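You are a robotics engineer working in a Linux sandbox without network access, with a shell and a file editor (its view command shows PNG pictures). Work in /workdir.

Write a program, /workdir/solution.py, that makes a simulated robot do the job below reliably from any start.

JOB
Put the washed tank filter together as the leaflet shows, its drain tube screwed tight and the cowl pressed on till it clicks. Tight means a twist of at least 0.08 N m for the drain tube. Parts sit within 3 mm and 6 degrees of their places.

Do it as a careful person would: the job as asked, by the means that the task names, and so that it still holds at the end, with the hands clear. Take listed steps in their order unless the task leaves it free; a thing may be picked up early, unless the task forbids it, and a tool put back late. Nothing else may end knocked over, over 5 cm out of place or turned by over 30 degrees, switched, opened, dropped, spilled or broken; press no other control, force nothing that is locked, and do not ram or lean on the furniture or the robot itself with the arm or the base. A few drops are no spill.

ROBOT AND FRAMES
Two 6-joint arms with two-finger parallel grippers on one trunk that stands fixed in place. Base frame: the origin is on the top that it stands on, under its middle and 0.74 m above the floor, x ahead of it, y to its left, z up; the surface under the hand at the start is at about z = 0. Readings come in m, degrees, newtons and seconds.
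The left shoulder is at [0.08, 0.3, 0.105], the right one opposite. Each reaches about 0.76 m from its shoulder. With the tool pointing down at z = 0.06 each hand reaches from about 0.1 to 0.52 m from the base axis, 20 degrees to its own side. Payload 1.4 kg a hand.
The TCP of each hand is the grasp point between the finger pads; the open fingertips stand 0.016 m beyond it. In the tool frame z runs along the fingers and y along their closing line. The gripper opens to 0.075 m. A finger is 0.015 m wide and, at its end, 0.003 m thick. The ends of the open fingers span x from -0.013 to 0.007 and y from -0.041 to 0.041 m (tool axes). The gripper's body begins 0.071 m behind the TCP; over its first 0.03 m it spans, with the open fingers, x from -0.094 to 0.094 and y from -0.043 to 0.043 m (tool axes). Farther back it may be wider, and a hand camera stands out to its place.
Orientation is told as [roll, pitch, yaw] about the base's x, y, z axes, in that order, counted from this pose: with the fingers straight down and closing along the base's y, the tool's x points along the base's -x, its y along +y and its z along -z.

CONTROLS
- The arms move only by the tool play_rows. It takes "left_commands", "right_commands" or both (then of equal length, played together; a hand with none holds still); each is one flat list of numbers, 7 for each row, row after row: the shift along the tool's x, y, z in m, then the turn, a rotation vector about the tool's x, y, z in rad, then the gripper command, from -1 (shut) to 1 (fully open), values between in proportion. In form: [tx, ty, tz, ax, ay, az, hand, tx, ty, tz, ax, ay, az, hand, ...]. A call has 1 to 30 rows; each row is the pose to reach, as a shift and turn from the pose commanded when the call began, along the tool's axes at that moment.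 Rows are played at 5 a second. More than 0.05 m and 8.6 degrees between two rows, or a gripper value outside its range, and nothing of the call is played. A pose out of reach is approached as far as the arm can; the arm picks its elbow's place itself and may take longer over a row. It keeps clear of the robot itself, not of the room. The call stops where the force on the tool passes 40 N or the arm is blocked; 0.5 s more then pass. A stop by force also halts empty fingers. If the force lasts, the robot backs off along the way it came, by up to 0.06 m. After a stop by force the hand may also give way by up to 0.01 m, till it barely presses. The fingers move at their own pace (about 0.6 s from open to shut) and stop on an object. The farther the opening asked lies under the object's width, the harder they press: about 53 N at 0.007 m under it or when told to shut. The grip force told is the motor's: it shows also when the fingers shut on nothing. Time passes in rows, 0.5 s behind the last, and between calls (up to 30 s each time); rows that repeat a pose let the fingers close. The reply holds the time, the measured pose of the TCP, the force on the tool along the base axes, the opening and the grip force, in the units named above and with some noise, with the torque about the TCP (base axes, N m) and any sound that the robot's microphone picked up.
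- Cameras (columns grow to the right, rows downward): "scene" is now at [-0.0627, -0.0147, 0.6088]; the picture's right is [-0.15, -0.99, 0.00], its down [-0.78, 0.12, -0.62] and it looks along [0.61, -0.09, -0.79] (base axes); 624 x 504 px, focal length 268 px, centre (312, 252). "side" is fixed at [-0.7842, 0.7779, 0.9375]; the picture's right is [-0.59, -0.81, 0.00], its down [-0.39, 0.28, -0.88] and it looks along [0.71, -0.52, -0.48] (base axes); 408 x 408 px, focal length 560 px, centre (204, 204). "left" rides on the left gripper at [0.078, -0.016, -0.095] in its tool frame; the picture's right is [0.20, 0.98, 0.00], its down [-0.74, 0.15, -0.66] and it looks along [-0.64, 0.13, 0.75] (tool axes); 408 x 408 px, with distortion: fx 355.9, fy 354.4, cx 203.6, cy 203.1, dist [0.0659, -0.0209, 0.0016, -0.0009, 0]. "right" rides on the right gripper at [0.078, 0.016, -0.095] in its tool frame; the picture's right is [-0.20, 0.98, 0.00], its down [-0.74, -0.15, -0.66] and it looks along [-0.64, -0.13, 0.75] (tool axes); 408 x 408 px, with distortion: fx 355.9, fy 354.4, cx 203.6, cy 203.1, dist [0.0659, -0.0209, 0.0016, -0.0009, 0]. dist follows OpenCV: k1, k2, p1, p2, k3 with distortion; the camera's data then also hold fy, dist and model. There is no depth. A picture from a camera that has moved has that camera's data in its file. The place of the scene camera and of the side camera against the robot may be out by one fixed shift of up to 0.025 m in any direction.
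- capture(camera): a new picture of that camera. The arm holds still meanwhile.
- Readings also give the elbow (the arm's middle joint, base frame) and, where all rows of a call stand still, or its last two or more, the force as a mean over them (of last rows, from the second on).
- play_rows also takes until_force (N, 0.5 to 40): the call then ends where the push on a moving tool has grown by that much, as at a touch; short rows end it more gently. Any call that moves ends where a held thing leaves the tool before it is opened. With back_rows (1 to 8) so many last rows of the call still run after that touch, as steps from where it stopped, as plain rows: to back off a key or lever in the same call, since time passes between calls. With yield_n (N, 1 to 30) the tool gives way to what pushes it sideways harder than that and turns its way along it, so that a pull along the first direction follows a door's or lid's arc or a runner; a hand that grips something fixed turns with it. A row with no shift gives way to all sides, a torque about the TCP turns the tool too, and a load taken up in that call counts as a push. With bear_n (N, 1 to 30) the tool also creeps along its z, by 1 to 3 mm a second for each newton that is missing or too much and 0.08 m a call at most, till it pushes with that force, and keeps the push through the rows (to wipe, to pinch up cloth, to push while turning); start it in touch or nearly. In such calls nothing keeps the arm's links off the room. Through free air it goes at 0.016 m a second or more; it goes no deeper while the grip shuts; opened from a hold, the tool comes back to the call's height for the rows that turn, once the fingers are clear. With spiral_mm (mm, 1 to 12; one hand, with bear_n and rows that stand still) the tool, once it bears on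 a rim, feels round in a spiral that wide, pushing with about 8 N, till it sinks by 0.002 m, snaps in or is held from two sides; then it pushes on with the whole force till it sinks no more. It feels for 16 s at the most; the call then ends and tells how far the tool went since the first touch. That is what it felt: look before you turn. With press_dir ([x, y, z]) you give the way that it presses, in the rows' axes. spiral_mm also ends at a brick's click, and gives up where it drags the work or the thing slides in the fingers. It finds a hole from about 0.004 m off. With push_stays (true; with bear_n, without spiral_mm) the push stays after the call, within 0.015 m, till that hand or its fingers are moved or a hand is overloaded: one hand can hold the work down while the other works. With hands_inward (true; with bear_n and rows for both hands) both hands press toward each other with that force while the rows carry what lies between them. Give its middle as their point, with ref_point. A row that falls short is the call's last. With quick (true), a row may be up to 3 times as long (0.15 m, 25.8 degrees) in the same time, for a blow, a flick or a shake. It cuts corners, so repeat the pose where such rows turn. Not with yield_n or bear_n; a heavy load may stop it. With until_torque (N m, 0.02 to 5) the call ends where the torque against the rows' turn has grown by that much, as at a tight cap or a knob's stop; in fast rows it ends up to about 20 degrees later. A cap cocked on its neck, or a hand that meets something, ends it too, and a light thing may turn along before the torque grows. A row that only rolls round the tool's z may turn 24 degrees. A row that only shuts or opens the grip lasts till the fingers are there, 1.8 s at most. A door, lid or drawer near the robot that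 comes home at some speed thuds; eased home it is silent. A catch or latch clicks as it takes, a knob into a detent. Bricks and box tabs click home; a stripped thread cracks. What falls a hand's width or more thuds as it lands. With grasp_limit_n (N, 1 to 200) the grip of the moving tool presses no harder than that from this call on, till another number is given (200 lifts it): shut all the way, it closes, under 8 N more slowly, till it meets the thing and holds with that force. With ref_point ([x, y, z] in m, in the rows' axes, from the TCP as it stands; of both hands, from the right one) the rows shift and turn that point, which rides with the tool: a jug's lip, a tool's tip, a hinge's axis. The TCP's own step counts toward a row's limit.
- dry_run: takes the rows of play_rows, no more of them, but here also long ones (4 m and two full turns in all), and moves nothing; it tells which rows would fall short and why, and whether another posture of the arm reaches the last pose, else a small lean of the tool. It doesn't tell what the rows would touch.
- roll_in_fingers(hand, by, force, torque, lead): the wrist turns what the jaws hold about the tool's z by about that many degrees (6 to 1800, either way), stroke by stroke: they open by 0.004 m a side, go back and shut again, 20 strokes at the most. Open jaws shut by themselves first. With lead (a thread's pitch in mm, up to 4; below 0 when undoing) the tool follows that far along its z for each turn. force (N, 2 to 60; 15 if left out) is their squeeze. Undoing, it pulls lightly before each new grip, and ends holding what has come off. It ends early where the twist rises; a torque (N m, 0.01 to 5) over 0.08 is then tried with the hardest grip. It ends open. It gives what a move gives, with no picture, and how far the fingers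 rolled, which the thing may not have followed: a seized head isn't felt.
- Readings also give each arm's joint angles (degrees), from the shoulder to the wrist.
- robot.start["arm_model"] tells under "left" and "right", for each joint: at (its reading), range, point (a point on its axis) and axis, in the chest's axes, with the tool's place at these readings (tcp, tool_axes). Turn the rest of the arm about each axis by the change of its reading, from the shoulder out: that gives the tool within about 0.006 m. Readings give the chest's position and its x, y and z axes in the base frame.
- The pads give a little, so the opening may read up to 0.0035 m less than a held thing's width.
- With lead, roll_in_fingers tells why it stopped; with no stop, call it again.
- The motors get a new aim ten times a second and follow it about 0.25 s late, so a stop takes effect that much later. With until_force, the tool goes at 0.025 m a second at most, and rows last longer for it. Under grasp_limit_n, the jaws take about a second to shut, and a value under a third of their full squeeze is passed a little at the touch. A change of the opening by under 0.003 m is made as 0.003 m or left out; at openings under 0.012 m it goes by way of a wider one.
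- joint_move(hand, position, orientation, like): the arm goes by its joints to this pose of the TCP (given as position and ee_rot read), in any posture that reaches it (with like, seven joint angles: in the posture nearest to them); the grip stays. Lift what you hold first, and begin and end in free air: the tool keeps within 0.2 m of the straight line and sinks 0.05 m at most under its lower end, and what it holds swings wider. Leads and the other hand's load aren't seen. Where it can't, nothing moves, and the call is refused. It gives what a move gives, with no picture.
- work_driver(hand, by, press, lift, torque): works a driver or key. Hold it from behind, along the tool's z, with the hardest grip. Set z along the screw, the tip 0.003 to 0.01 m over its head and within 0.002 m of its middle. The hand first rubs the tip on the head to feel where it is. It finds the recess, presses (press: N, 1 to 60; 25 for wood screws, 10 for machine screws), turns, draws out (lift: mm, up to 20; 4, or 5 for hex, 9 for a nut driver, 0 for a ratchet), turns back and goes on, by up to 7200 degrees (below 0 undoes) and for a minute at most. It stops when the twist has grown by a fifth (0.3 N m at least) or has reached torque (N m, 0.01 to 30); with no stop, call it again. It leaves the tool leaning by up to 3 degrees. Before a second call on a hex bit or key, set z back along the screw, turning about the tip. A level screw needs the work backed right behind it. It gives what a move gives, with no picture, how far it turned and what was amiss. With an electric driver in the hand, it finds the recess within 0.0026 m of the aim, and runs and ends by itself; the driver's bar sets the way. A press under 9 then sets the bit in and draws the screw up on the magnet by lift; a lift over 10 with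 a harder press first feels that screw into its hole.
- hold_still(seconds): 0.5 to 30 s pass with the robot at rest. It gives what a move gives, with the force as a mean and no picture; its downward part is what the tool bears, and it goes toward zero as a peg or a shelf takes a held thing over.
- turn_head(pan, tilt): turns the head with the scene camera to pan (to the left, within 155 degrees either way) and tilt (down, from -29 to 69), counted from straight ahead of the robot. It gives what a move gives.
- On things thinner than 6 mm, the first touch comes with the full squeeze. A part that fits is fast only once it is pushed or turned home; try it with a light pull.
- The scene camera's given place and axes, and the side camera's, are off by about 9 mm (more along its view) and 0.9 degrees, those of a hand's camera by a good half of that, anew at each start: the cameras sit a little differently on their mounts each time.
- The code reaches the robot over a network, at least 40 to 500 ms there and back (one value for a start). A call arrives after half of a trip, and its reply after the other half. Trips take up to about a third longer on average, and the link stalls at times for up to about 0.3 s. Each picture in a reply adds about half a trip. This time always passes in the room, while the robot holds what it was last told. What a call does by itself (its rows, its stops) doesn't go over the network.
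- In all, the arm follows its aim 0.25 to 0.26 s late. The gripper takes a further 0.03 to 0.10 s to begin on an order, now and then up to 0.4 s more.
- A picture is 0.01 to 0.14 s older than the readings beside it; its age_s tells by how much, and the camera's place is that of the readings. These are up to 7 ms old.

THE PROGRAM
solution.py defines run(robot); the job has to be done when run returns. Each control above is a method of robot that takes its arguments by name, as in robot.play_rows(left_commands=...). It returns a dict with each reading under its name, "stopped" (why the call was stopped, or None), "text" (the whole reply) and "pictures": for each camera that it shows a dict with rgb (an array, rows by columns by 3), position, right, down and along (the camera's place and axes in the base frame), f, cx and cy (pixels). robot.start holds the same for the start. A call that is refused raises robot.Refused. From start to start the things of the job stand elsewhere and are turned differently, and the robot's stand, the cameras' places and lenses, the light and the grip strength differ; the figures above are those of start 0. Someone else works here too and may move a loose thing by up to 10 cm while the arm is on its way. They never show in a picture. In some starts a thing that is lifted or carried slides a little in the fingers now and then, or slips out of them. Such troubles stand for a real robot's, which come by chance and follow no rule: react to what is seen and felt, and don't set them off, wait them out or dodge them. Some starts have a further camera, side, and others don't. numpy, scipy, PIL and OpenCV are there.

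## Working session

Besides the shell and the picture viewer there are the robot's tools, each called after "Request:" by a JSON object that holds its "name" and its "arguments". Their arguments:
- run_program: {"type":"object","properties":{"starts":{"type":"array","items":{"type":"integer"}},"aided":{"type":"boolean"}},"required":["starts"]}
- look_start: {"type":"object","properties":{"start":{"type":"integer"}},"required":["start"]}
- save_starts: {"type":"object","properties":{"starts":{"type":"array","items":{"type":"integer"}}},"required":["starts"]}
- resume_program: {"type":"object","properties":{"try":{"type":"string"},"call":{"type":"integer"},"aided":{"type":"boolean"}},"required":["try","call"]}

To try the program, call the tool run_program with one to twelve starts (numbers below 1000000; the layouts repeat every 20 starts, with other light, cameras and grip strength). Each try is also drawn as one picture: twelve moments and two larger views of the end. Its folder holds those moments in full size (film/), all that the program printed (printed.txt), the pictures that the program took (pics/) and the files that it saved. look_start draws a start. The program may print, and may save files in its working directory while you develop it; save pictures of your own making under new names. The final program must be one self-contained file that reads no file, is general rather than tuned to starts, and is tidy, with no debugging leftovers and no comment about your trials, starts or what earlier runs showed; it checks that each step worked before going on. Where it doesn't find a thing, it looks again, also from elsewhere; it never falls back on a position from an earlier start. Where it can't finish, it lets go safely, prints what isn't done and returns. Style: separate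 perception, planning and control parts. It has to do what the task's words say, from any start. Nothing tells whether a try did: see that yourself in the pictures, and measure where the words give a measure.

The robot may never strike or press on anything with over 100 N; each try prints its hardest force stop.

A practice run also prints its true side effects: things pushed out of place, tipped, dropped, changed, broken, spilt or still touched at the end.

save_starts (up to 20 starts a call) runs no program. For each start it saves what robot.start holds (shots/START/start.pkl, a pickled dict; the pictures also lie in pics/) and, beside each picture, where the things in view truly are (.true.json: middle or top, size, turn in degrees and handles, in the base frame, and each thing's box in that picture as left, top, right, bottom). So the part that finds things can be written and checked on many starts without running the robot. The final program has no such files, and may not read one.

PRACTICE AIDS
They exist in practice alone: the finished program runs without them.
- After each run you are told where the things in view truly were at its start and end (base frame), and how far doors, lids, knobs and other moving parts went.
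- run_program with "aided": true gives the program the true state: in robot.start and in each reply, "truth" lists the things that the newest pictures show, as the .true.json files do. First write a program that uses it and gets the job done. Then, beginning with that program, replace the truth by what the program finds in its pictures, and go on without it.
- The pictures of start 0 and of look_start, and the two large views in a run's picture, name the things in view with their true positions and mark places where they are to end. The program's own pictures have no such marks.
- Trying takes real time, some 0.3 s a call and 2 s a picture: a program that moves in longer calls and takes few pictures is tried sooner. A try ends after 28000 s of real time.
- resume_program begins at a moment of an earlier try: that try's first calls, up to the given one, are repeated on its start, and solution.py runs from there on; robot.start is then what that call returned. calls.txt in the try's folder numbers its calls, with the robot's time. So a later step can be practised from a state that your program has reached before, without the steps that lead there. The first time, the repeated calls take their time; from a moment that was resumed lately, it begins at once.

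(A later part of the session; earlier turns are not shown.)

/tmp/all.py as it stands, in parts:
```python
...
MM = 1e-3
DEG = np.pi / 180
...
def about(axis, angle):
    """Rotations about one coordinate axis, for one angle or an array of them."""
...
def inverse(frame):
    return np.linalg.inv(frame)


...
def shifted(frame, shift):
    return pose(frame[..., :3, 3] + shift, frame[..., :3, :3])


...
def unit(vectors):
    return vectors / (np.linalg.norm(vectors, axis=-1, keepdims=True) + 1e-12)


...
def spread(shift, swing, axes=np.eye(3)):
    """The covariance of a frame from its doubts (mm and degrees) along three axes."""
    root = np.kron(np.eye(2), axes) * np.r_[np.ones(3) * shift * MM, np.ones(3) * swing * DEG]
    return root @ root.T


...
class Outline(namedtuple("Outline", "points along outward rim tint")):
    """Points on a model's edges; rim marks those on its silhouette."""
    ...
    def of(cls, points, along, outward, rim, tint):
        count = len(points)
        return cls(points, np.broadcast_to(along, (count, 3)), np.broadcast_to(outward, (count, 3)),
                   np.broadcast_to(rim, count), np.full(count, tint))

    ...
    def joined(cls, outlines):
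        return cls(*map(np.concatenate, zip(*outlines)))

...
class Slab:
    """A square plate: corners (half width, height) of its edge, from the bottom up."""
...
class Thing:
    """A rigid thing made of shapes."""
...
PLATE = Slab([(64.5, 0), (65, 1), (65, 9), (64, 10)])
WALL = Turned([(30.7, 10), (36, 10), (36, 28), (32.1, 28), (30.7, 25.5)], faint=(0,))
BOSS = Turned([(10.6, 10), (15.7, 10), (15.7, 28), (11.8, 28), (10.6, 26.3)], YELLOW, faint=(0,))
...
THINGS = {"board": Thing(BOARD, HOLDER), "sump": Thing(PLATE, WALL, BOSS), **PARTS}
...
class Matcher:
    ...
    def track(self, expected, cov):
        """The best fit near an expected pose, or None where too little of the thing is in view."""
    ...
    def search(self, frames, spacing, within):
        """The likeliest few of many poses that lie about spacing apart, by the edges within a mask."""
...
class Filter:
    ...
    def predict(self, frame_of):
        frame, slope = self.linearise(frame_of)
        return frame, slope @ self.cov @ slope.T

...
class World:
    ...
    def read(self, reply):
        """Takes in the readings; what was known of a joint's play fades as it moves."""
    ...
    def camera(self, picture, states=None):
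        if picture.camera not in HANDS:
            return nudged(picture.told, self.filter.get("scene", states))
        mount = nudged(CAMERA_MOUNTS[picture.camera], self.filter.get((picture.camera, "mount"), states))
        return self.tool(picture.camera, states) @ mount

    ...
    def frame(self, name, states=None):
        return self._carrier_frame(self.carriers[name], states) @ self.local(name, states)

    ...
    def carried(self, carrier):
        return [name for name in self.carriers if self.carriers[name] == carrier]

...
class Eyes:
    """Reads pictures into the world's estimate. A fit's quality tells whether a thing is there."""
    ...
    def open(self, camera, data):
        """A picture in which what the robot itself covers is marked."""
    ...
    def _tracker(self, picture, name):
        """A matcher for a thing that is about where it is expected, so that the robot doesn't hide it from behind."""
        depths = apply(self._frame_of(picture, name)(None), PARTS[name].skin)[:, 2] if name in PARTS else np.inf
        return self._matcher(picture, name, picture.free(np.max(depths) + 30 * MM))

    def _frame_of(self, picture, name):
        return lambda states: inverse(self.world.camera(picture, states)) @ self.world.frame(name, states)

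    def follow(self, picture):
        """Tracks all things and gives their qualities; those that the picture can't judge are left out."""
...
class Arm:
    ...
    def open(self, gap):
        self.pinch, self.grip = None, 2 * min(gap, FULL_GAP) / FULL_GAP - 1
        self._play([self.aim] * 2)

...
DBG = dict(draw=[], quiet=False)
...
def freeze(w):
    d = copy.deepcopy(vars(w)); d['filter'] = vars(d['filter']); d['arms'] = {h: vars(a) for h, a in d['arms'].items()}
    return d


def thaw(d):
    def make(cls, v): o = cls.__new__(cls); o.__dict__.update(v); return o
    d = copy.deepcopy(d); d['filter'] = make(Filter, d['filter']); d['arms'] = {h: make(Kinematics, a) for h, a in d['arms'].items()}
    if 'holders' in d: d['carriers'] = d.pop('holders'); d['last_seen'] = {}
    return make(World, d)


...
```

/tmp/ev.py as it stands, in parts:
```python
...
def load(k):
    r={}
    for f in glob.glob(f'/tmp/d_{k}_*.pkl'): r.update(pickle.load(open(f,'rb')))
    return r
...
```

View /tmp/s.png

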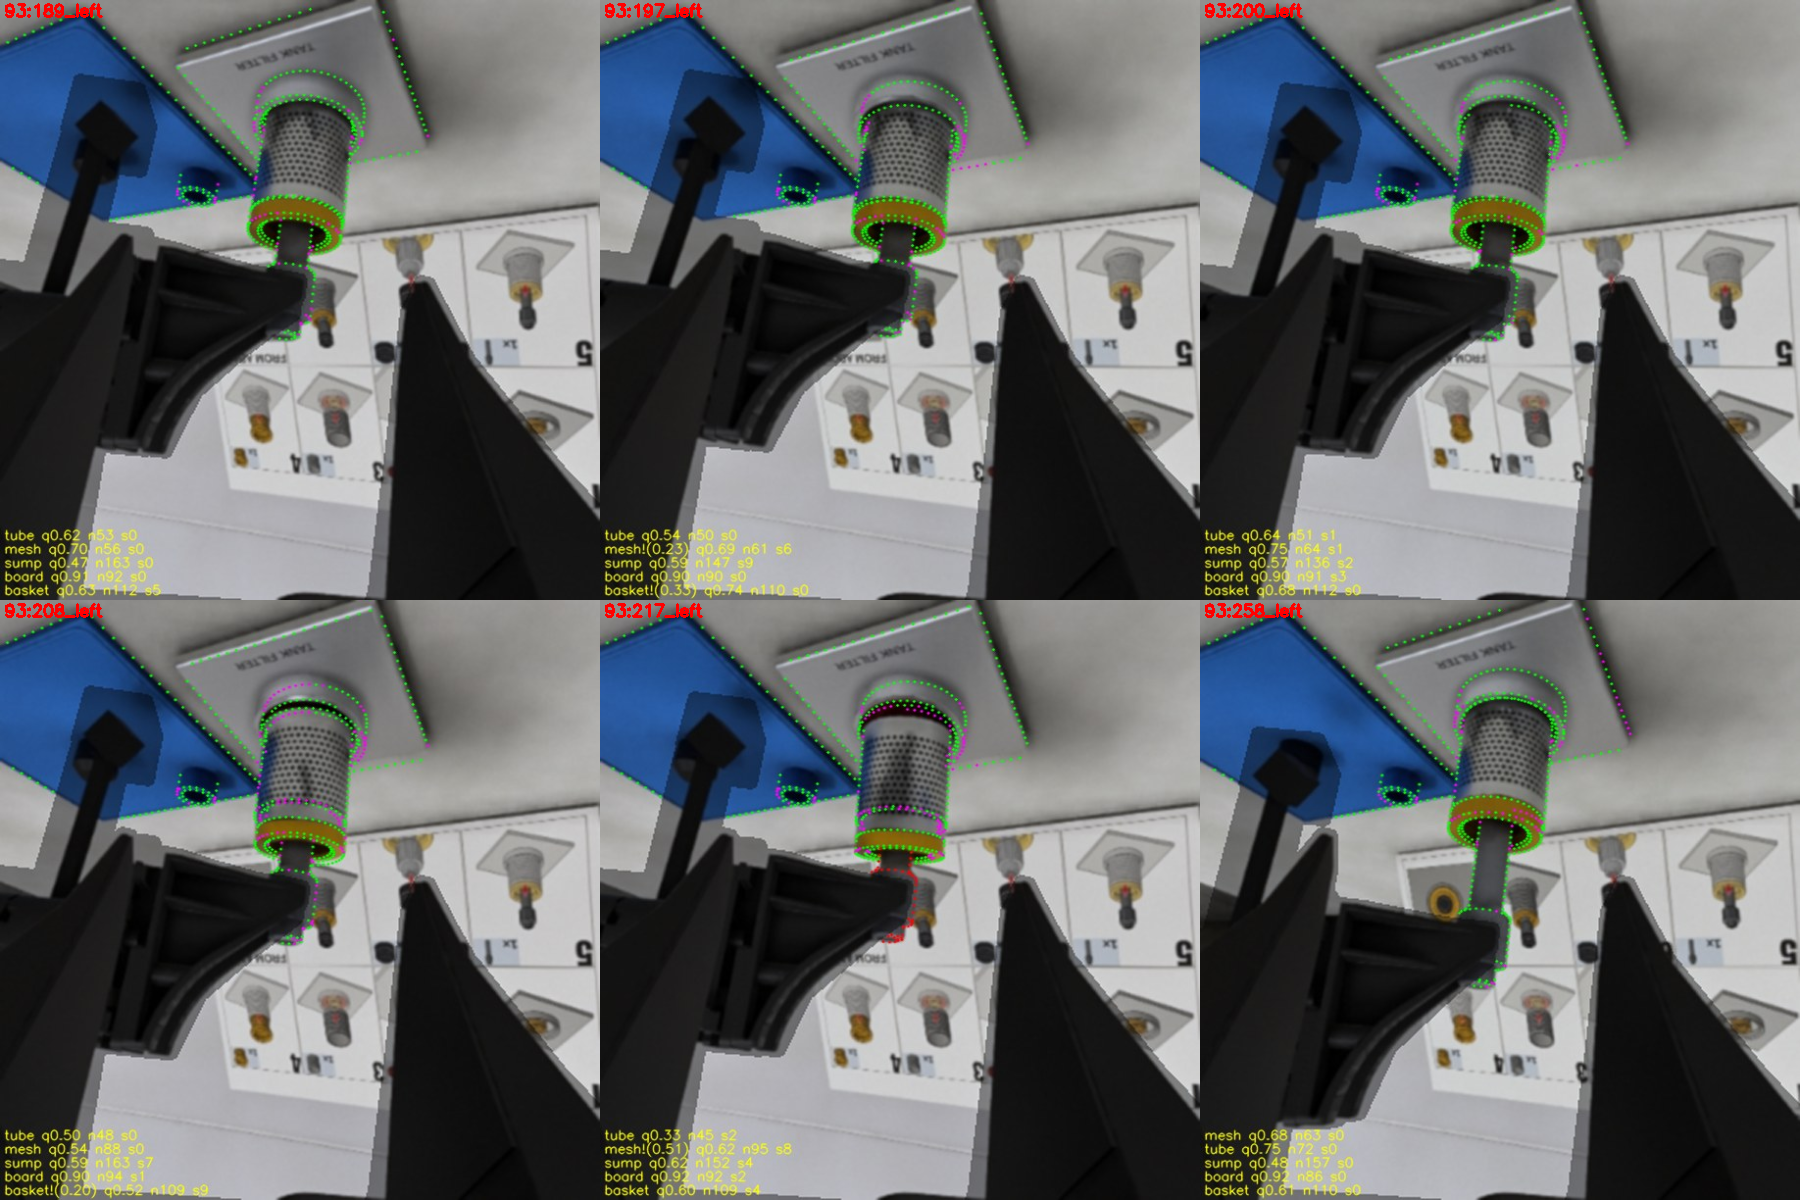

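```bash
cd /workdir && cat tools/ld.py; cat tools/t_plate.py; sed -n 1,200p dev/hooks.py
```

```text
import os
exec(compile(open('/workdir/dev/core.py').read()+open('/workdir/dev/hooks.py').read(),'/tmp/all.py','exec'))
open('/tmp/all.py','w').write(open('/workdir/dev/core.py').read()+open('/workdir/dev/hooks.py').read())
def sheet(ims,cols,path='/tmp/s.png'):
    h=max(i.shape[0] for i in ims); w=max(i.shape[1] for i in ims)
    ims=[np.pad(i,((0,h-i.shape[0]),(0,w-i.shape[1]),(0,0))) for i in ims]
    while len(ims)%cols: ims.append(np.zeros_like(ims[0]))
    cv2.imwrite(path,np.vstack([np.hstack(ims[i:i+cols]) for i in range(0,len(ims),cols)]))
def plot(x,y,title='',c=None,size=(260,240),line=False):
    x,y=np.asarray(x,float),np.asarray(y,float); W,H=size; im=np.full((H,W,3),255,np.uint8)
    lo=np.array([x.min(),y.min()]); hi=np.array([x.max(),y.max()]); pad=(hi-lo)*.06+1e-9; lo-=pad; hi+=pad
    P=lambda a,b:(int(30+(a-lo[0])/(hi[0]-lo[0])*(W-34)),int(H-16-(b-lo[1])/(hi[1]-lo[1])*(H-32)))
    for k in (0,1):
        s=10**np.floor(np.log10((hi[k]-lo[k])/2.5)); s*=max(m for m in (1,2,5) if s*m<=(hi[k]-lo[k])/2.5)
        for v in np.arange(np.ceil(lo[k]/s)*s,hi[k],s):
            a,b=(P(v,lo[1]),P(v,hi[1])) if k==0 else (P(lo[0],v),P(hi[0],v))
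            cv2.line(im,a,b,(120,)*3 if abs(v)<s/9 else (220,)*3); cv2.putText(im,'%.3g'%(round(v/s)*s),(a[0]-8,H-4) if k==0 else (0,a[1]+3),0,.33,(0,0,0),1,cv2.LINE_AA)
    for i in range(len(x)):
        col=(0,0,0) if c is None else [(255,0,0),(0,160,0),(0,0,255),(200,0,200),(0,160,200)][int(c[i])%5]
        cv2.circle(im,P(x[i],y[i]),2,col,-1,cv2.LINE_AA)
        if line and i: cv2.line(im,P(x[i-1],y[i-1]),P(x[i],y[i]),(150,)*3)
    cv2.putText(im,title,(34,12),0,.42,(0,0,200),1,cv2.LINE_AA); return im
# best half width of the sump's plate in the first close view of each run
exec(open('/workdir/tools/ld.py').read())
import sys,glob
DBG['mute']=True
k,K=map(int,sys.argv[1].split('/'))
rs=sorted([r for pat in sys.argv[2:] for r in glob.glob(f'/workdir/runs/{pat}*')],key=lambda r:(int(r.split('start')[1])%20,r))
for r in rs[k::K]:
    for f in sorted(glob.glob(r+'/w0*.pkl'))[:8]:
        d,cam,pic=pickle.load(open(f,'rb'))
        if cam=='scene' or 'sump' not in d['carriers']: continue
        w=thaw(d)
        for h in HANDS:
            if (h,'sag') not in w.filter.blocks: w.filter.put((h,'sag'),np.zeros(3),np.eye(3)*1e-8)
        e=Eyes(w); p=e.open(cam,pic); ex,cov=w.filter.predict(e._frame_of(p,'sump'))
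        m=e._tracker(p,'sump'); m.thing=Thing(WALL,BOSS); s=m.track(ex,cov)
        if not s or s.count<200 or s.quality<.5: continue
        out=[]
        for half in np.arange(61,73,.5):
            m.thing=Thing(Slab([(half-.5,0),(half,1),(half,9),(half-1,10)]),WALL,BOSS)
            t=max(filter(None,[m.track(s.frame@spun(a*DEG),spread([1,1,2],1)) for a in (-3,0,3)]),key=lambda t:t.quality)
            out.append((t.quality,half))
        s0=r.split('start')[1]
        print(int(s0)%20,r[-12:],f[-7:-4],cam,'rings %.2f'%s.quality,'best %.2f at %.1f'%max(out),'at65 %.2f'%out[8][0],flush=True); break


# ---------------- development hooks (not part of the final program) ----------------
import pickle, time, re
np.set_printoptions(precision=2, suppress=True, linewidth=200)
DBG = dict(draw=[], quiet=False)


def _wrap(cls, name):
    def deco(f):
        orig = getattr(cls, name)
        setattr(cls, name, lambda self, *a, **k: f(orig, self, *a, **k))
    return deco


def thing_name(thing):
    return next((n for n, t in THINGS.items() if t is thing), 'fingers' if len(thing.shapes) == 1 else 'stack')


def _note(self, s, kind):
    if s is not None and not DBG.get('mute'):
        o = self.in_view(self.outline(s.frame, self.others), s.frame)
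        if len(o.points):
            px, nm = self.picture.draw(o, s.frame)
            DBG['draw'].append((thing_name(self.thing), kind, s, px, self.picture.agreement(px[None], nm[None])[0]))
    return s


@_wrap(Matcher, 'track')
def _(orig, self, *a, **k): return _note(self, orig(self, *a, **k), 't')


@_wrap(Eyes, '_track')
def _(orig, self, picture, name, placed):  
    n = len(DBG['draw']); DBG['last'] = None
    out = orig(self, picture, name, placed)
    new = DBG['draw'][n:]
    keep = [d for d in new if d[2] is DBG['last']]
    if keep and keep[0] is not new[0]: keep = [(keep[0][0] + '!(%.2f)' % new[0][2].quality,) + keep[0][1:]]
    DBG['draw'][n:] = keep
    return out


@_wrap(Eyes, '_accept')
def _(orig, self, f, s):
    DBG['last'] = s
    return orig(self, f, s)


@_wrap(Eyes, 'find')
def _(orig, self, picture, name, stances, middle, span, *a, **k):
    n = len(DBG['draw']); DBG['mute'] = True
    t = time.process_time(); q = orig(self, picture, name, stances, middle, span, *a, **k); w = self.world
    DBG['mute'] = False
    if q:
        m = self._matcher(picture, name, picture.free()); f = self._frame_of(picture, name)(None)
        _note(m, Sighting(f, 0, 0, q, 0, 0), 'S')
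    if not DBG['quiet']:
        print('   #%d find %s %s in %s span %.2f -> q%.2f %s (%.1fs)' % (LOG['n'], name, ','.join(s[:2] for s in stances), picture.camera, span, q, fmt(w.frame(name)) if q else '', time.process_time() - t))
    if 'job' in LOG and not LOG.get('looking'):
        keep = list(DBG['draw']); cv2.imwrite('v%03d_%s_f.jpg' % (LOG['n'], picture.camera), overlay(picture, 1.5 if picture.camera in HANDS else 1.2)[0], [1, 92]); DBG['draw'] = keep
    return q


def overlay(picture, k=1.5, crop=None):
    im = (np.clip(picture.rgb[:, :, ::-1] * 200, 0, 255) * (0.6 + 0.4 * picture.free()[..., None])).astype(np.uint8)
    im = cv2.resize(im, None, fx=k, fy=k, interpolation=cv2.INTER_CUBIC)
    text = []
    for name, kind, s, px, ag in DBG['draw']:
        ok = s.quality > Eyes.GOOD and s.surprise < 60
        for (u, v), a in zip(px, ag):
            cv2.circle(im, (int(((u + .5) * k - .5) * 16), int(((v + .5) * k - .5) * 16)), 13, (0, 0, 255) if not ok else (0, 255, 0) if a > .4 else (255, 0, 255), -1, cv2.LINE_AA, 4)
        text.append('%s%s q%.2f n%d s%.0f' % (name, '*' if kind == 'S' else '', s.quality, len(px), s.surprise))
    if crop is not None: im = im[int(crop[1] * k):int(crop[3] * k), int(crop[0] * k):int(crop[2] * k)].copy()
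    for i, t in enumerate(text): cv2.putText(im, t, (4, im.shape[0] - 6 - 14 * i), 0, .45, (0, 255, 255), 1, cv2.LINE_AA)
    DBG['draw'] = []
    return im, ' | '.join(text)


def fmt(frame, ref=None):
    f = frame if ref is None else inverse(ref) @ frame
    return '%s axis %s' % (f[:3, 3] * 1e3, f[:2, 2] / DEG if f[2, 2] > .7 else f[:3, 2])


def freeze(w):
    d = copy.deepcopy(vars(w)); d['filter'] = vars(d['filter']); d['arms'] = {h: vars(a) for h, a in d['arms'].items()}
    return d


def thaw(d):
    def make(cls, v): o = cls.__new__(cls); o.__dict__.update(v); return o
    d = copy.deepcopy(d); d['filter'] = make(Filter, d['filter']); d['arms'] = {h: make(Kinematics, a) for h, a in d['arms'].items()}
    if 'holders' in d: d['carriers'] = d.pop('holders'); d['last_seen'] = {}
    return make(World, d)


LOG = dict(calls=[], looks=0, n=0, t0=time.time())


class Spy:
    def __init__(s, robot): s._r = robot; s.start = robot.start; s.Refused = robot.Refused
    def __getattr__(s, name):
        def call(**k):
            try: r = getattr(s._r, name)(**k)
            finally: LOG['n'] += 1
            LOG['calls'].append((name, k, {a: b for a, b in r.items() if a != 'pictures'}))
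            if name == 'capture': LOG['pic'] = r['pictures'][k['camera']]
            elif r.get('stopped') or r.get('heard'):
                print('   #%d %s %s -> STOP %s | HEARD %s' % (LOG['n'], name, {a: b for a, b in k.items() if 'commands' not in a}, r.get('stopped'), r.get('heard')))
            return r
        return call


@_wrap(Job, '__init__')
def _(orig, self, robot):
    LOG['job'] = self; orig(self, Spy(robot))


@_wrap(Scout, '_read')
def _(orig, self, camera):
    w = self.world; a = w.tool(camera) if camera in HANDS else None; DBG['draw'] = []; before = freeze(w)
    LOG['looking'] = True; out = orig(self, camera); LOG['looks'] += 1; LOG['looking'] = False
    im, tx = overlay(self.picture, 1.5 if camera in HANDS else 1.2); cv2.imwrite('v%03d_%s.jpg' % (LOG['n'], camera), im, [1, 88])
    pickle.dump((before, camera, LOG['pic']), open('w%03d.pkl' % LOG['n'], 'wb'))
    print('  #%d look %s corr %s: %s' % (LOG['n'], camera, None if a is None else difference(w.tool(camera), a)[:3] * 1e3, tx))
    for n in PARTS:
        if w.knows(n) and w.knows('sump') and w.carriers[n] and (n in out or w.holder(n)) and camera in HANDS:
            print('       %s on sump %s' % (n, fmt(w.frame(n), level(w, 'sump', 0))), ('in hand ' + fmt(w.local(n))) if w.holder(n) else '')
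    return out


@_wrap(Arm, '_call')
def _(orig, self, aims, **k):
    q0, a0 = self.world.joints[self.hand].copy(), self.aim.copy()
    out = orig(self, aims, **k)
    LOG.setdefault('plays', []).append(dict(hand=self.hand, q0=q0, a0=a0, aims=np.array(aims), q1=self.world.joints[self.hand].copy(), ok=out, k=k, held=self.world.carried(self.hand), n=LOG['n']))
    if LOG.get('pressing'):
        r = self.reply; print('     pressed: tip', (self.fingertips - self.world.frame('sump')[:3, 3]) * 1e3, 'F', r.get(self.hand + '_mean force'), r[self.hand + '_ft_force'], 'T', r[self.hand + '_wrist_torque'], 'lag', (self.aim - self.world.joints[self.hand]) / DEG)
    return out


def _trace(name):
    @_wrap(Arm, name)
    def _(orig, self, *a, **k):
        LOG['depth'] = LOG.get('depth', 0) + 1; n0 = LOG['n']; LOG['pressing'] = name == 'press'
        try: out = orig(self, *a, **k)
        finally: LOG['depth'] -= 1
        if not LOG['depth']:
            r, h = self.reply, self.hand; g = a[0] if a and np.shape(a[0]) == (4, 4) and name != 'swing' else None
            print('  #%d %s %s(%d)%s' % (LOG['n'], h, name, LOG['n'] - n0, '' if out is None else ' -> %s' % out), 'at', self.tool[:3, 3] * 1e3, '' if g is None else 'miss %s' % (difference(self.tool, g) * np.r_[[1e3] * 3, [1 / DEG] * 3]),
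                  'F', r[h + '_ft_force'], 'Tz', r[h + '_wrist_torque'][2], 'gap %.1f' % (self.gap * 1e3), r[h + '_grip_force'])
        return out


for _n in ('travel', 'move', 'settle', 'open', 'grasp', 'press', 'swing'): _trace(_n)
_plan_next_move, _plan_strokes, _plan_tamping = plan_next_move, plan_strokes, plan_tamping


def plan_next_move(world, name, *a, **k):
    t = time.process_time(); g, seat = _plan_next_move(world, name, *a, **k); T = world.frame(name) @ g.tool
    print('GRASP', name, stance_of(world.frame(name)), g.hand, 'cost %.1f' % g.cost, 'tilt %.0f' % (np.arccos(-g.tool[2, 2]) / DEG), 'h %.0f' % (apply(g.tool, [0, 0, FINGERTIP])[2] * 1e3), 'q', (world.arms[g.hand].solve(T)[0] / DEG).round(),
          'home' if seat.mouths else 'REST ' + fmt(seat.frame), '%.1fs' % (time.process_time() - t))
    return g, seat


def plan_strokes(world):
    h, tool, angle = _plan_strokes(world)
    print('STROKES', h, 'tilt %.0f' % (np.arccos(-tool[2, 2]) / DEG), 'angle %.0f' % (angle / DEG), 'q', (world.arms[h].solve(level(world, 'sump', 0) @ tool)[0] / DEG).round())
    return h, tool, angle


def plan_tamping(world, across):
    h, tool = _plan_tamping(world, across)
    print('TAMP', h, 'tilt %.0f' % (np.arccos(-tool[2, 2]) / DEG), 'q', (world.arms[h].solve(level(world, 'sump', 0) @ tool)[0] / DEG).round())
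    return h, tool


def _announce(cls, name, save=False):
    @_wrap(cls, name)
    def _(orig, self, *a, **k):
        print('== #%d %s %s  (%.0fs)' % (LOG['n'], name, a[0] if a and isinstance(a[0], str) else '', time.time() - LOG['t0']))
        if save: checkpoint(LOG['job'], name)
        out = orig(self, *a, **k)
        if out is not None: print('== #%d %s -> %s' % (LOG['n'], name, out))
        return out


for _n in ('fit', 'recover', 'tamp_seal', 'screw_tube', 'put'): _announce(Job, _n, True)
for _n in ('nip', 'leave', 'enter'): _announce(Job, _n)
_announce(Scout, 'locate')


def checkpoint(job, tag=''):
    arms = {h: {k: v for k, v in vars(a).items() if k not in ('robot', 'world', 'kinematics', 'reply')} for h, a in job.arms.items()}
    rest = {k: v for k, v in vars(job).items() if isinstance(v, (set, list, int, float, str, bool, np.bool_))}
    pickle.dump((freeze(job.world), arms, rest, job.scout.oriented), open('ck%03d.pkl' % LOG['n'], 'wb'))


def resume(robot, run, n):
    import glob
```

```bash
cd /workdir && cat > tools/mk_sump.py <<'EOF'
# collects views of the sump with the estimate that followed them -> dev/sump.pkl
exec(open('/workdir/tools/ld.py').read())
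import sys,glob
DBG['mute']=True
rng=np.random.default_rng(0); out=[]
for r in sorted(glob.glob('/workdir/runs/041*'))+[r for r in sorted(glob.glob('/workdir/runs/040*')) if r[-3:] not in('148','152','138')]:
    rows=[]
    for l in open(r+'/trace.txt'):
        m=re.search(r'#(\d+) look (\w+).*sump(\S*) q(\S+) n(\d+)',l)
        if m and int(m[5])>70 and int(m[1])>12 and not (r.endswith('193') and 196<int(m[1])<247): rows.append(int(m[1]))
    for n in sorted(set(rng.choice(rows,min(14,len(rows)),replace=False))|({189,258} if r.endswith('193') else set())):
        d,cam,pic=pickle.load(open(f'{r}/w{n:03d}.pkl','rb')); w=thaw(d); e=Eyes(w); p=e.open(cam,pic); e.follow(p)
        out.append((r.split('/')[-1],n,freeze(w),cam,pic))
pickle.dump(out,open('/workdir/dev/sump.pkl','wb')); print(len(out))
EOF
cat > tools/t_sump.py <<'EOF'
# t_sump.py VARIANT... : how often a widely doubted sump is fitted off its place
exec(open('/workdir/tools/ld.py').read())
import sys
DBG['mute']=True
class Creased(Slab):
    def outline(self,eye,step):
        pieces,run=[Slab.outline(self,eye,step)],np.arange(5*MM-self.half,self.half-5*MM,self.every*step)
        for side in about(2,np.arange(4)*90*DEG):
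            if np.arctan2(eye@side[:,0]-self.half,eye[2])>self.least*DEG:
                pieces.append(Outline.of(side@[self.crease[0]*MM,0,self.crease[1]*MM]+np.outer(run,side[:,1]),side[:,1],unit(side@[1,0,1.]),False,self.tint))
        return Outline.joined(pieces)
def variant(v):
    if v=='A': return THINGS['sump']
    a=list(map(float,v.split(','))); s=Creased(PLATE.corners/MM); s.crease=a[:2]; s.least=a[2]; s.every=a[3]
    return Thing(s,WALL,BOSS)
views=pickle.load(open('/workdir/dev/sump.pkl','rb'))
res={v:[] for v in sys.argv[1:]}
for run,n,d,cam,pic in views:
    w=thaw(d); e=Eyes(w); p=e.open(cam,pic); fo=e._frame_of(p,'sump'); ex,cov=w.filter.predict(fo); C=w.camera(p); S=np.kron(np.eye(2),inverse(C)[:3,:3])
    m=e._tracker(p,'sump'); wide=cov+S@spread([5,5,.2],[.1,.1,2])@S.T
    for v in res:
        m.thing=variant(v); calm=m.track(ex,cov)
        if not calm: continue
        rng=np.random.default_rng(n); offs=[]; qs=[]
        for k in range(3):
            s=m.track(shifted(ex,inverse(C)[:3,:3]@np.r_[rng.normal(0,3*MM,2)*(k>0),0]),wide)
            if s: offs.append(((C@s.frame)-(C@ex))[:2,3]*1e3); qs.append(s.quality)
        eye=unit((C-w.frame('sump'))[:2,3])
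        res[v].append((run,n,cam=='scene',len(w.carried('sump')),calm.quality,calm.count,np.linalg.norm(offs,axis=1),np.array(offs)@eye,qs))
for v,r in res.items():
    pickle.dump(r,open(f'/tmp/sump_{v}.pkl','wb'))
    for tag,f in (('scene',lambda x:x[2]),('hand bare',lambda x:not x[2] and x[3]==0),('hand stacked',lambda x:not x[2] and x[3]>0)):
        g=[x for x in r if f(x)]; o=np.concatenate([x[6] for x in g]); b=np.concatenate([x[7] for x in g]); q=np.array([x[4] for x in g])
        print(f'{v:16s}{tag:13s} n{len(g)} q med {np.median(q):.2f} p10 {np.percentile(q,10):.2f} <=.4 {np.mean(q<=.4):.2f} | off med {np.median(o):.2f} p90 {np.percentile(o,90):.2f} >2.5 {np.mean(o>2.5):.3f} | towards eye {np.median(b):.2f}',flush=True)
EOF
python tools/mk_sump.py && (timeout 500 python tools/t_sump.py A 64.5,9.5,12,1.5 > /tmp/a.txt 2>&1 & timeout 500 python tools/t_sump.py 65,9,12,1.5 64,10,12,1.5 > /tmp/b.txt 2>&1; wait); cat /tmp/a.txt /tmp/b.txt
```

```text
296
A               scene         n62 q med 0.51 p10 0.45 <=.4 0.03 | off med 0.84 p90 2.61 >2.5 0.118 | towards eye -0.30
A               hand bare     n63 q med 0.55 p10 0.49 <=.4 0.02 | off med 0.21 p90 1.49 >2.5 0.032 | towards eye 0.07
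A               hand stacked  n171 q med 0.57 p10 0.45 <=.4 0.03 | off med 0.45 p90 3.86 >2.5 0.187 | towards eye -0.03
64.5,9.5,12,1.5 scene         n62 q med 0.54 p10 0.47 <=.4 0.00 | off med 0.67 p90 2.10 >2.5 0.075 | towards eye 0.01
64.5,9.5,12,1.5 hand bare     n63 q med 0.55 p10 0.49 <=.4 0.02 | off med 0.21 p90 1.54 >2.5 0.048 | towards eye 0.07
64.5,9.5,12,1.5 hand stacked  n171 q med 0.56 p10 0.45 <=.4 0.02 | off med 0.45 p90 4.36 >2.5 0.228 | towards eye -0.05
65,9,12,1.5     scene         n62 q med 0.53 p10 0.47 <=.4 0.00 | off med 0.56 p90 1.51 >2.5 0.032 | towards eye -0.19
65,9,12,1.5     hand bare     n63 q med 0.55 p10 0.49 <=.4 0.02 | off med 0.16 p90 1.49 >2.5 0.032 | towards eye 0.07
65,9,12,1.5     hand stacked  n171 q med 0.56 p10 0.44 <=.4 0.04 | off med 0.54 p90 3.88 >2.5 0.246 | towards eye -0.04
64,10,12,1.5    scene         n62 q med 0.53 p10 0.46 <=.4 0.02 | off med 0.83 p90 2.65 >2.5 0.129 | towards eye 0.20
64,10,12,1.5    hand bare     n63 q med 0.54 p10 0.49 <=.4 0.02 | off med 0.21 p90 1.55 >2.5 0.048 | towards eye 0.07
64,10,12,1.5    hand stacked  n171 q med 0.56 p10 0.46 <=.4 0.04 | off med 0.44 p90 3.84 >2.5 0.183 | towards eye -0.04
```

```bash
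cd /workdir && python - <<'EOF'
import pickle,numpy as np
np.set_printoptions(precision=2,suppress=True)
R={v:{(x[0],x[1]):x for x in pickle.load(open(f'/tmp/sump_{v}.pkl','rb'))} for v in ('A','65,9,12,1.5','64.5,9.5,12,1.5')}
for k,x in R['A'].items():
    if x[2]: continue
    if any(r[k][6][0]>2.5 for r in R.values() if k in r):
        print(k[0][-7:],k[1],'st',x[3],'n',x[5],' | '.join('q%.2f>%.2f off %.1f (%+.1f)'%(r[k][4],r[k][8][0],r[k][6][0],r[k][7][0]) for r in R.values()))
EOF
```

```text
tart148 23 st 0 n 395 q0.57>0.58 off 2.8 (+2.8) | q0.58>0.55 off 2.9 (+2.9) | q0.57>0.54 off 2.7 (+2.7)
tart148 33 st 0 n 186 q0.52>0.54 off 3.5 (-1.9) | q0.50>0.48 off 5.9 (-5.1) | q0.49>0.46 off 4.4 (-3.3)
tart148 165 st 1 n 128 q0.53>0.35 off 3.9 (-2.9) | q0.53>0.54 off 0.2 (+0.1) | q0.53>0.54 off 0.2 (+0.1)
tart148 193 st 2 n 165 q0.49>0.70 off 5.5 (-5.4) | q0.43>0.67 off 5.5 (-5.3) | q0.44>0.60 off 5.1 (-4.8)
tart148 199 st 2 n 165 q0.54>0.61 off 2.6 (-0.9) | q0.48>0.57 off 2.5 (-0.7) | q0.48>0.55 off 5.1 (-4.7)
tart148 216 st 2 n 160 q0.62>0.65 off 5.7 (-4.4) | q0.57>0.64 off 6.3 (-4.9) | q0.56>0.60 off 5.5 (-4.1)
tart152 201 st 2 n 162 q0.51>0.60 off 1.5 (+0.9) | q0.51>0.51 off 0.6 (-0.6) | q0.51>0.58 off 2.8 (-2.3)
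tart152 204 st 2 n 162 q0.54>0.58 off 2.5 (+2.3) | q0.53>0.57 off 0.6 (+0.4) | q0.54>0.56 off 2.7 (-2.2)
tart180 165 st 2 n 150 q0.47>0.51 off 1.8 (+1.7) | q0.44>0.46 off 2.6 (-0.4) | q0.46>0.45 off 0.3 (+0.3)
tart180 182 st 2 n 149 q0.45>0.47 off 1.3 (+1.3) | q0.42>0.44 off 3.6 (-0.0) | q0.44>0.45 off 0.1 (-0.1)
tart182 170 st 2 n 78 q0.46>0.69 off 5.1 (-5.0) | q0.41>0.52 off 5.5 (-3.7) | q0.44>0.57 off 1.7 (-0.2)
tart182 175 st 2 n 159 q0.62>0.63 off 0.7 (+0.7) | q0.58>0.59 off 0.7 (+0.7) | q0.59>0.61 off 5.2 (-5.2)
tart182 213 st 2 n 159 q0.43>0.61 off 8.0 (-7.8) | q0.40>0.57 off 1.3 (-0.2) | q0.43>0.50 off 5.6 (-3.3)
tart182 231 st 2 n 161 q0.55>0.56 off 2.7 (-1.4) | q0.48>0.53 off 2.5 (-1.1) | q0.49>0.53 off 3.1 (-1.7)
tart183 212 st 2 n 158 q0.46>0.50 off 0.4 (+0.4) | q0.42>0.49 off 2.6 (-0.8) | q0.43>0.47 off 3.5 (-1.1)
tart183 218 st 2 n 158 q0.47>0.59 off 4.7 (-4.7) | q0.43>0.55 off 4.6 (-4.6) | q0.44>0.58 off 4.9 (-4.9)
tart187 194 st 2 n 164 q0.50>0.51 off 0.1 (-0.0) | q0.44>0.51 off 3.0 (-1.6) | q0.46>0.48 off 3.4 (-2.1)
tart187 203 st 2 n 163 q0.56>0.58 off 0.1 (+0.1) | q0.49>0.44 off 2.8 (-2.7) | q0.51>0.50 off 2.3 (-1.3)
tart187 210 st 2 n 163 q0.54>0.59 off 0.3 (+0.1) | q0.46>0.48 off 3.0 (-0.9) | q0.50>0.50 off 0.8 (-0.4)
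tart189 205 st 2 n 155 q0.53>0.53 off 0.2 (+0.1) | q0.49>0.42 off 6.8 (-1.7) | q0.48>0.37 off 2.8 (-1.9)
tart189 211 st 2 n 157 q0.51>0.49 off 5.0 (-3.9) | q0.47>0.42 off 3.5 (+1.9) | q0.46>0.44 off 3.3 (+1.3)
tart193 148 st 2 n 214 q0.44>0.58 off 4.4 (-3.5) | q0.40>0.52 off 3.7 (-3.1) | q0.45>0.54 off 4.3 (-3.5)
tart193 169 st 2 n 163 q0.46>0.59 off 2.1 (-1.5) | q0.46>0.51 off 3.0 (-3.0) | q0.46>0.59 off 4.5 (-4.5)
tart193 189 st 2 n 162 q0.48>0.61 off 1.9 (-1.0) | q0.48>0.57 off 2.8 (-2.8) | q0.48>0.50 off 3.8 (-0.9)
tart193 258 st 2 n 157 q0.48>0.54 off 9.4 (-9.0) | q0.49>0.53 off 2.8 (-2.7) | q0.48>0.48 off 2.2 (-2.1)
tart193 287 st 2 n 158 q0.51>0.56 off 2.2 (-1.1) | q0.53>0.55 off 2.8 (-2.7) | q0.52>0.53 off 0.3 (+0.2)
tart199 219 st 2 n 156 q0.43>0.59 off 1.8 (-0.1) | q0.43>0.57 off 3.9 (+3.8) | q0.44>0.58 off 1.8 (+0.2)
tart199 224 st 2 n 157 q0.42>0.59 off 3.7 (+3.6) | q0.42>0.59 off 3.7 (+3.6) | q0.42>0.59 off 3.7 (+3.6)
tart199 291 st 3 n 156 q0.62>0.64 off 3.1 (-3.1) | q0.62>0.61 off 0.4 (+0.3) | q0.62>0.64 off 3.1 (-3.1)
tart153 166 st 2 n 156 q0.41>0.51 off 3.8 (-1.5) | q0.42>0.48 off 1.9 (-1.9) | q0.42>0.49 off 1.9 (-1.8)
tart153 179 st 2 n 156 q0.45>0.53 off 1.9 (-1.8) | q0.46>0.54 off 2.9 (-2.9) | q0.46>0.50 off 1.8 (-1.8)
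tart153 183 st 2 n 156 q0.45>0.52 off 2.0 (-1.9) | q0.46>0.54 off 3.0 (-3.0) | q0.45>0.49 off 2.1 (-2.1)
tart159 218 st 2 n 165 q0.39>0.57 off 2.8 (+2.7) | q0.39>0.52 off 2.5 (+2.4) | q0.41>0.53 off 2.5 (+2.5)
tart159 221 st 2 n 165 q0.39>0.57 off 1.6 (+0.7) | q0.39>0.48 off 2.5 (+2.4) | q0.41>0.45 off 3.4 (-2.5)
tart159 244 st 3 n 163 q0.59>0.58 off 0.4 (-0.3) | q0.53>0.44 off 5.3 (-3.9) | q0.54>0.52 off 0.6 (-0.5)
tart160 216 st 2 n 156 q0.35>0.53 off 3.5 (-2.1) | q0.35>0.55 off 3.7 (-3.6) | q0.36>0.54 off 3.6 (-3.5)
tart161 140 st 2 n 219 q0.53>0.58 off 3.0 (-2.7) | q0.51>0.59 off 2.7 (-2.5) | q0.52>0.57 off 3.3 (-3.0)
tart161 145 st 2 n 145 q0.63>0.70 off 0.5 (+0.4) | q0.60>0.62 off 6.2 (-6.2) | q0.61>0.64 off 5.8 (-5.8)
tart161 296 st 3 n 81 q0.66>0.66 off 2.6 (-2.6) | q0.66>0.66 off 2.6 (-2.6) | q0.66>0.66 off 2.6 (-2.6)
tart167 211 st 2 n 159 q0.47>0.51 off 0.3 (+0.3) | q0.45>0.52 off 3.6 (-3.3) | q0.49>0.58 off 3.0 (-2.8)
tart167 230 st 2 n 159 q0.46>0.54 off 2.8 (-2.6) | q0.45>0.48 off 3.5 (-3.1) | q0.48>0.55 off 2.9 (-2.8)
tart167 236 st 2 n 159 q0.45>0.52 off 0.7 (+0.7) | q0.44>0.51 off 1.1 (+1.1) | q0.47>0.53 off 2.8 (-2.7)
tart169 168 st 2 n 171 q0.55>0.60 off 6.6 (-6.6) | q0.53>0.50 off 6.0 (-2.5) | q0.51>0.56 off 6.6 (-6.6)
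tart169 175 st 2 n 171 q0.57>0.61 off 6.4 (-6.4) | q0.53>0.49 off 5.8 (-2.5) | q0.53>0.54 off 6.3 (-6.3)
tart169 178 st 2 n 170 q0.57>0.60 off 6.2 (-6.1) | q0.53>0.48 off 6.2 (-2.2) | q0.53>0.57 off 5.0 (-3.9)
tart169 182 st 2 n 169 q0.56>0.60 off 6.1 (-6.1) | q0.51>0.63 off 5.4 (-4.4) | q0.49>0.59 off 4.9 (-3.8)
tart169 196 st 2 n 169 q0.59>0.60 off 6.7 (-6.7) | q0.56>0.51 off 6.5 (-2.8) | q0.54>0.60 off 5.4 (-4.4)
tart170 298 st 3 n 126 q0.49>0.63 off 3.5 (-3.2) | q0.45>0.45 off 3.4 (+2.8) | q0.48>0.54 off 0.4 (+0.4)
tart176 190 st 2 n 155 q0.44>0.52 off 4.0 (-0.8) | q0.46>0.51 off 3.9 (-0.6) | q0.45>0.48 off 4.1 (-3.6)
tart176 208 st 2 n 155 q0.46>0.53 off 9.0 (-8.5) | q0.48>0.51 off 2.7 (-2.6) | q0.47>0.53 off 4.1 (-4.0)
tart176 224 st 2 n 155 q0.48>0.51 off 3.1 (-3.1) | q0.50>0.50 off 2.4 (-2.3) | q0.49>0.49 off 0.3 (+0.3)
```

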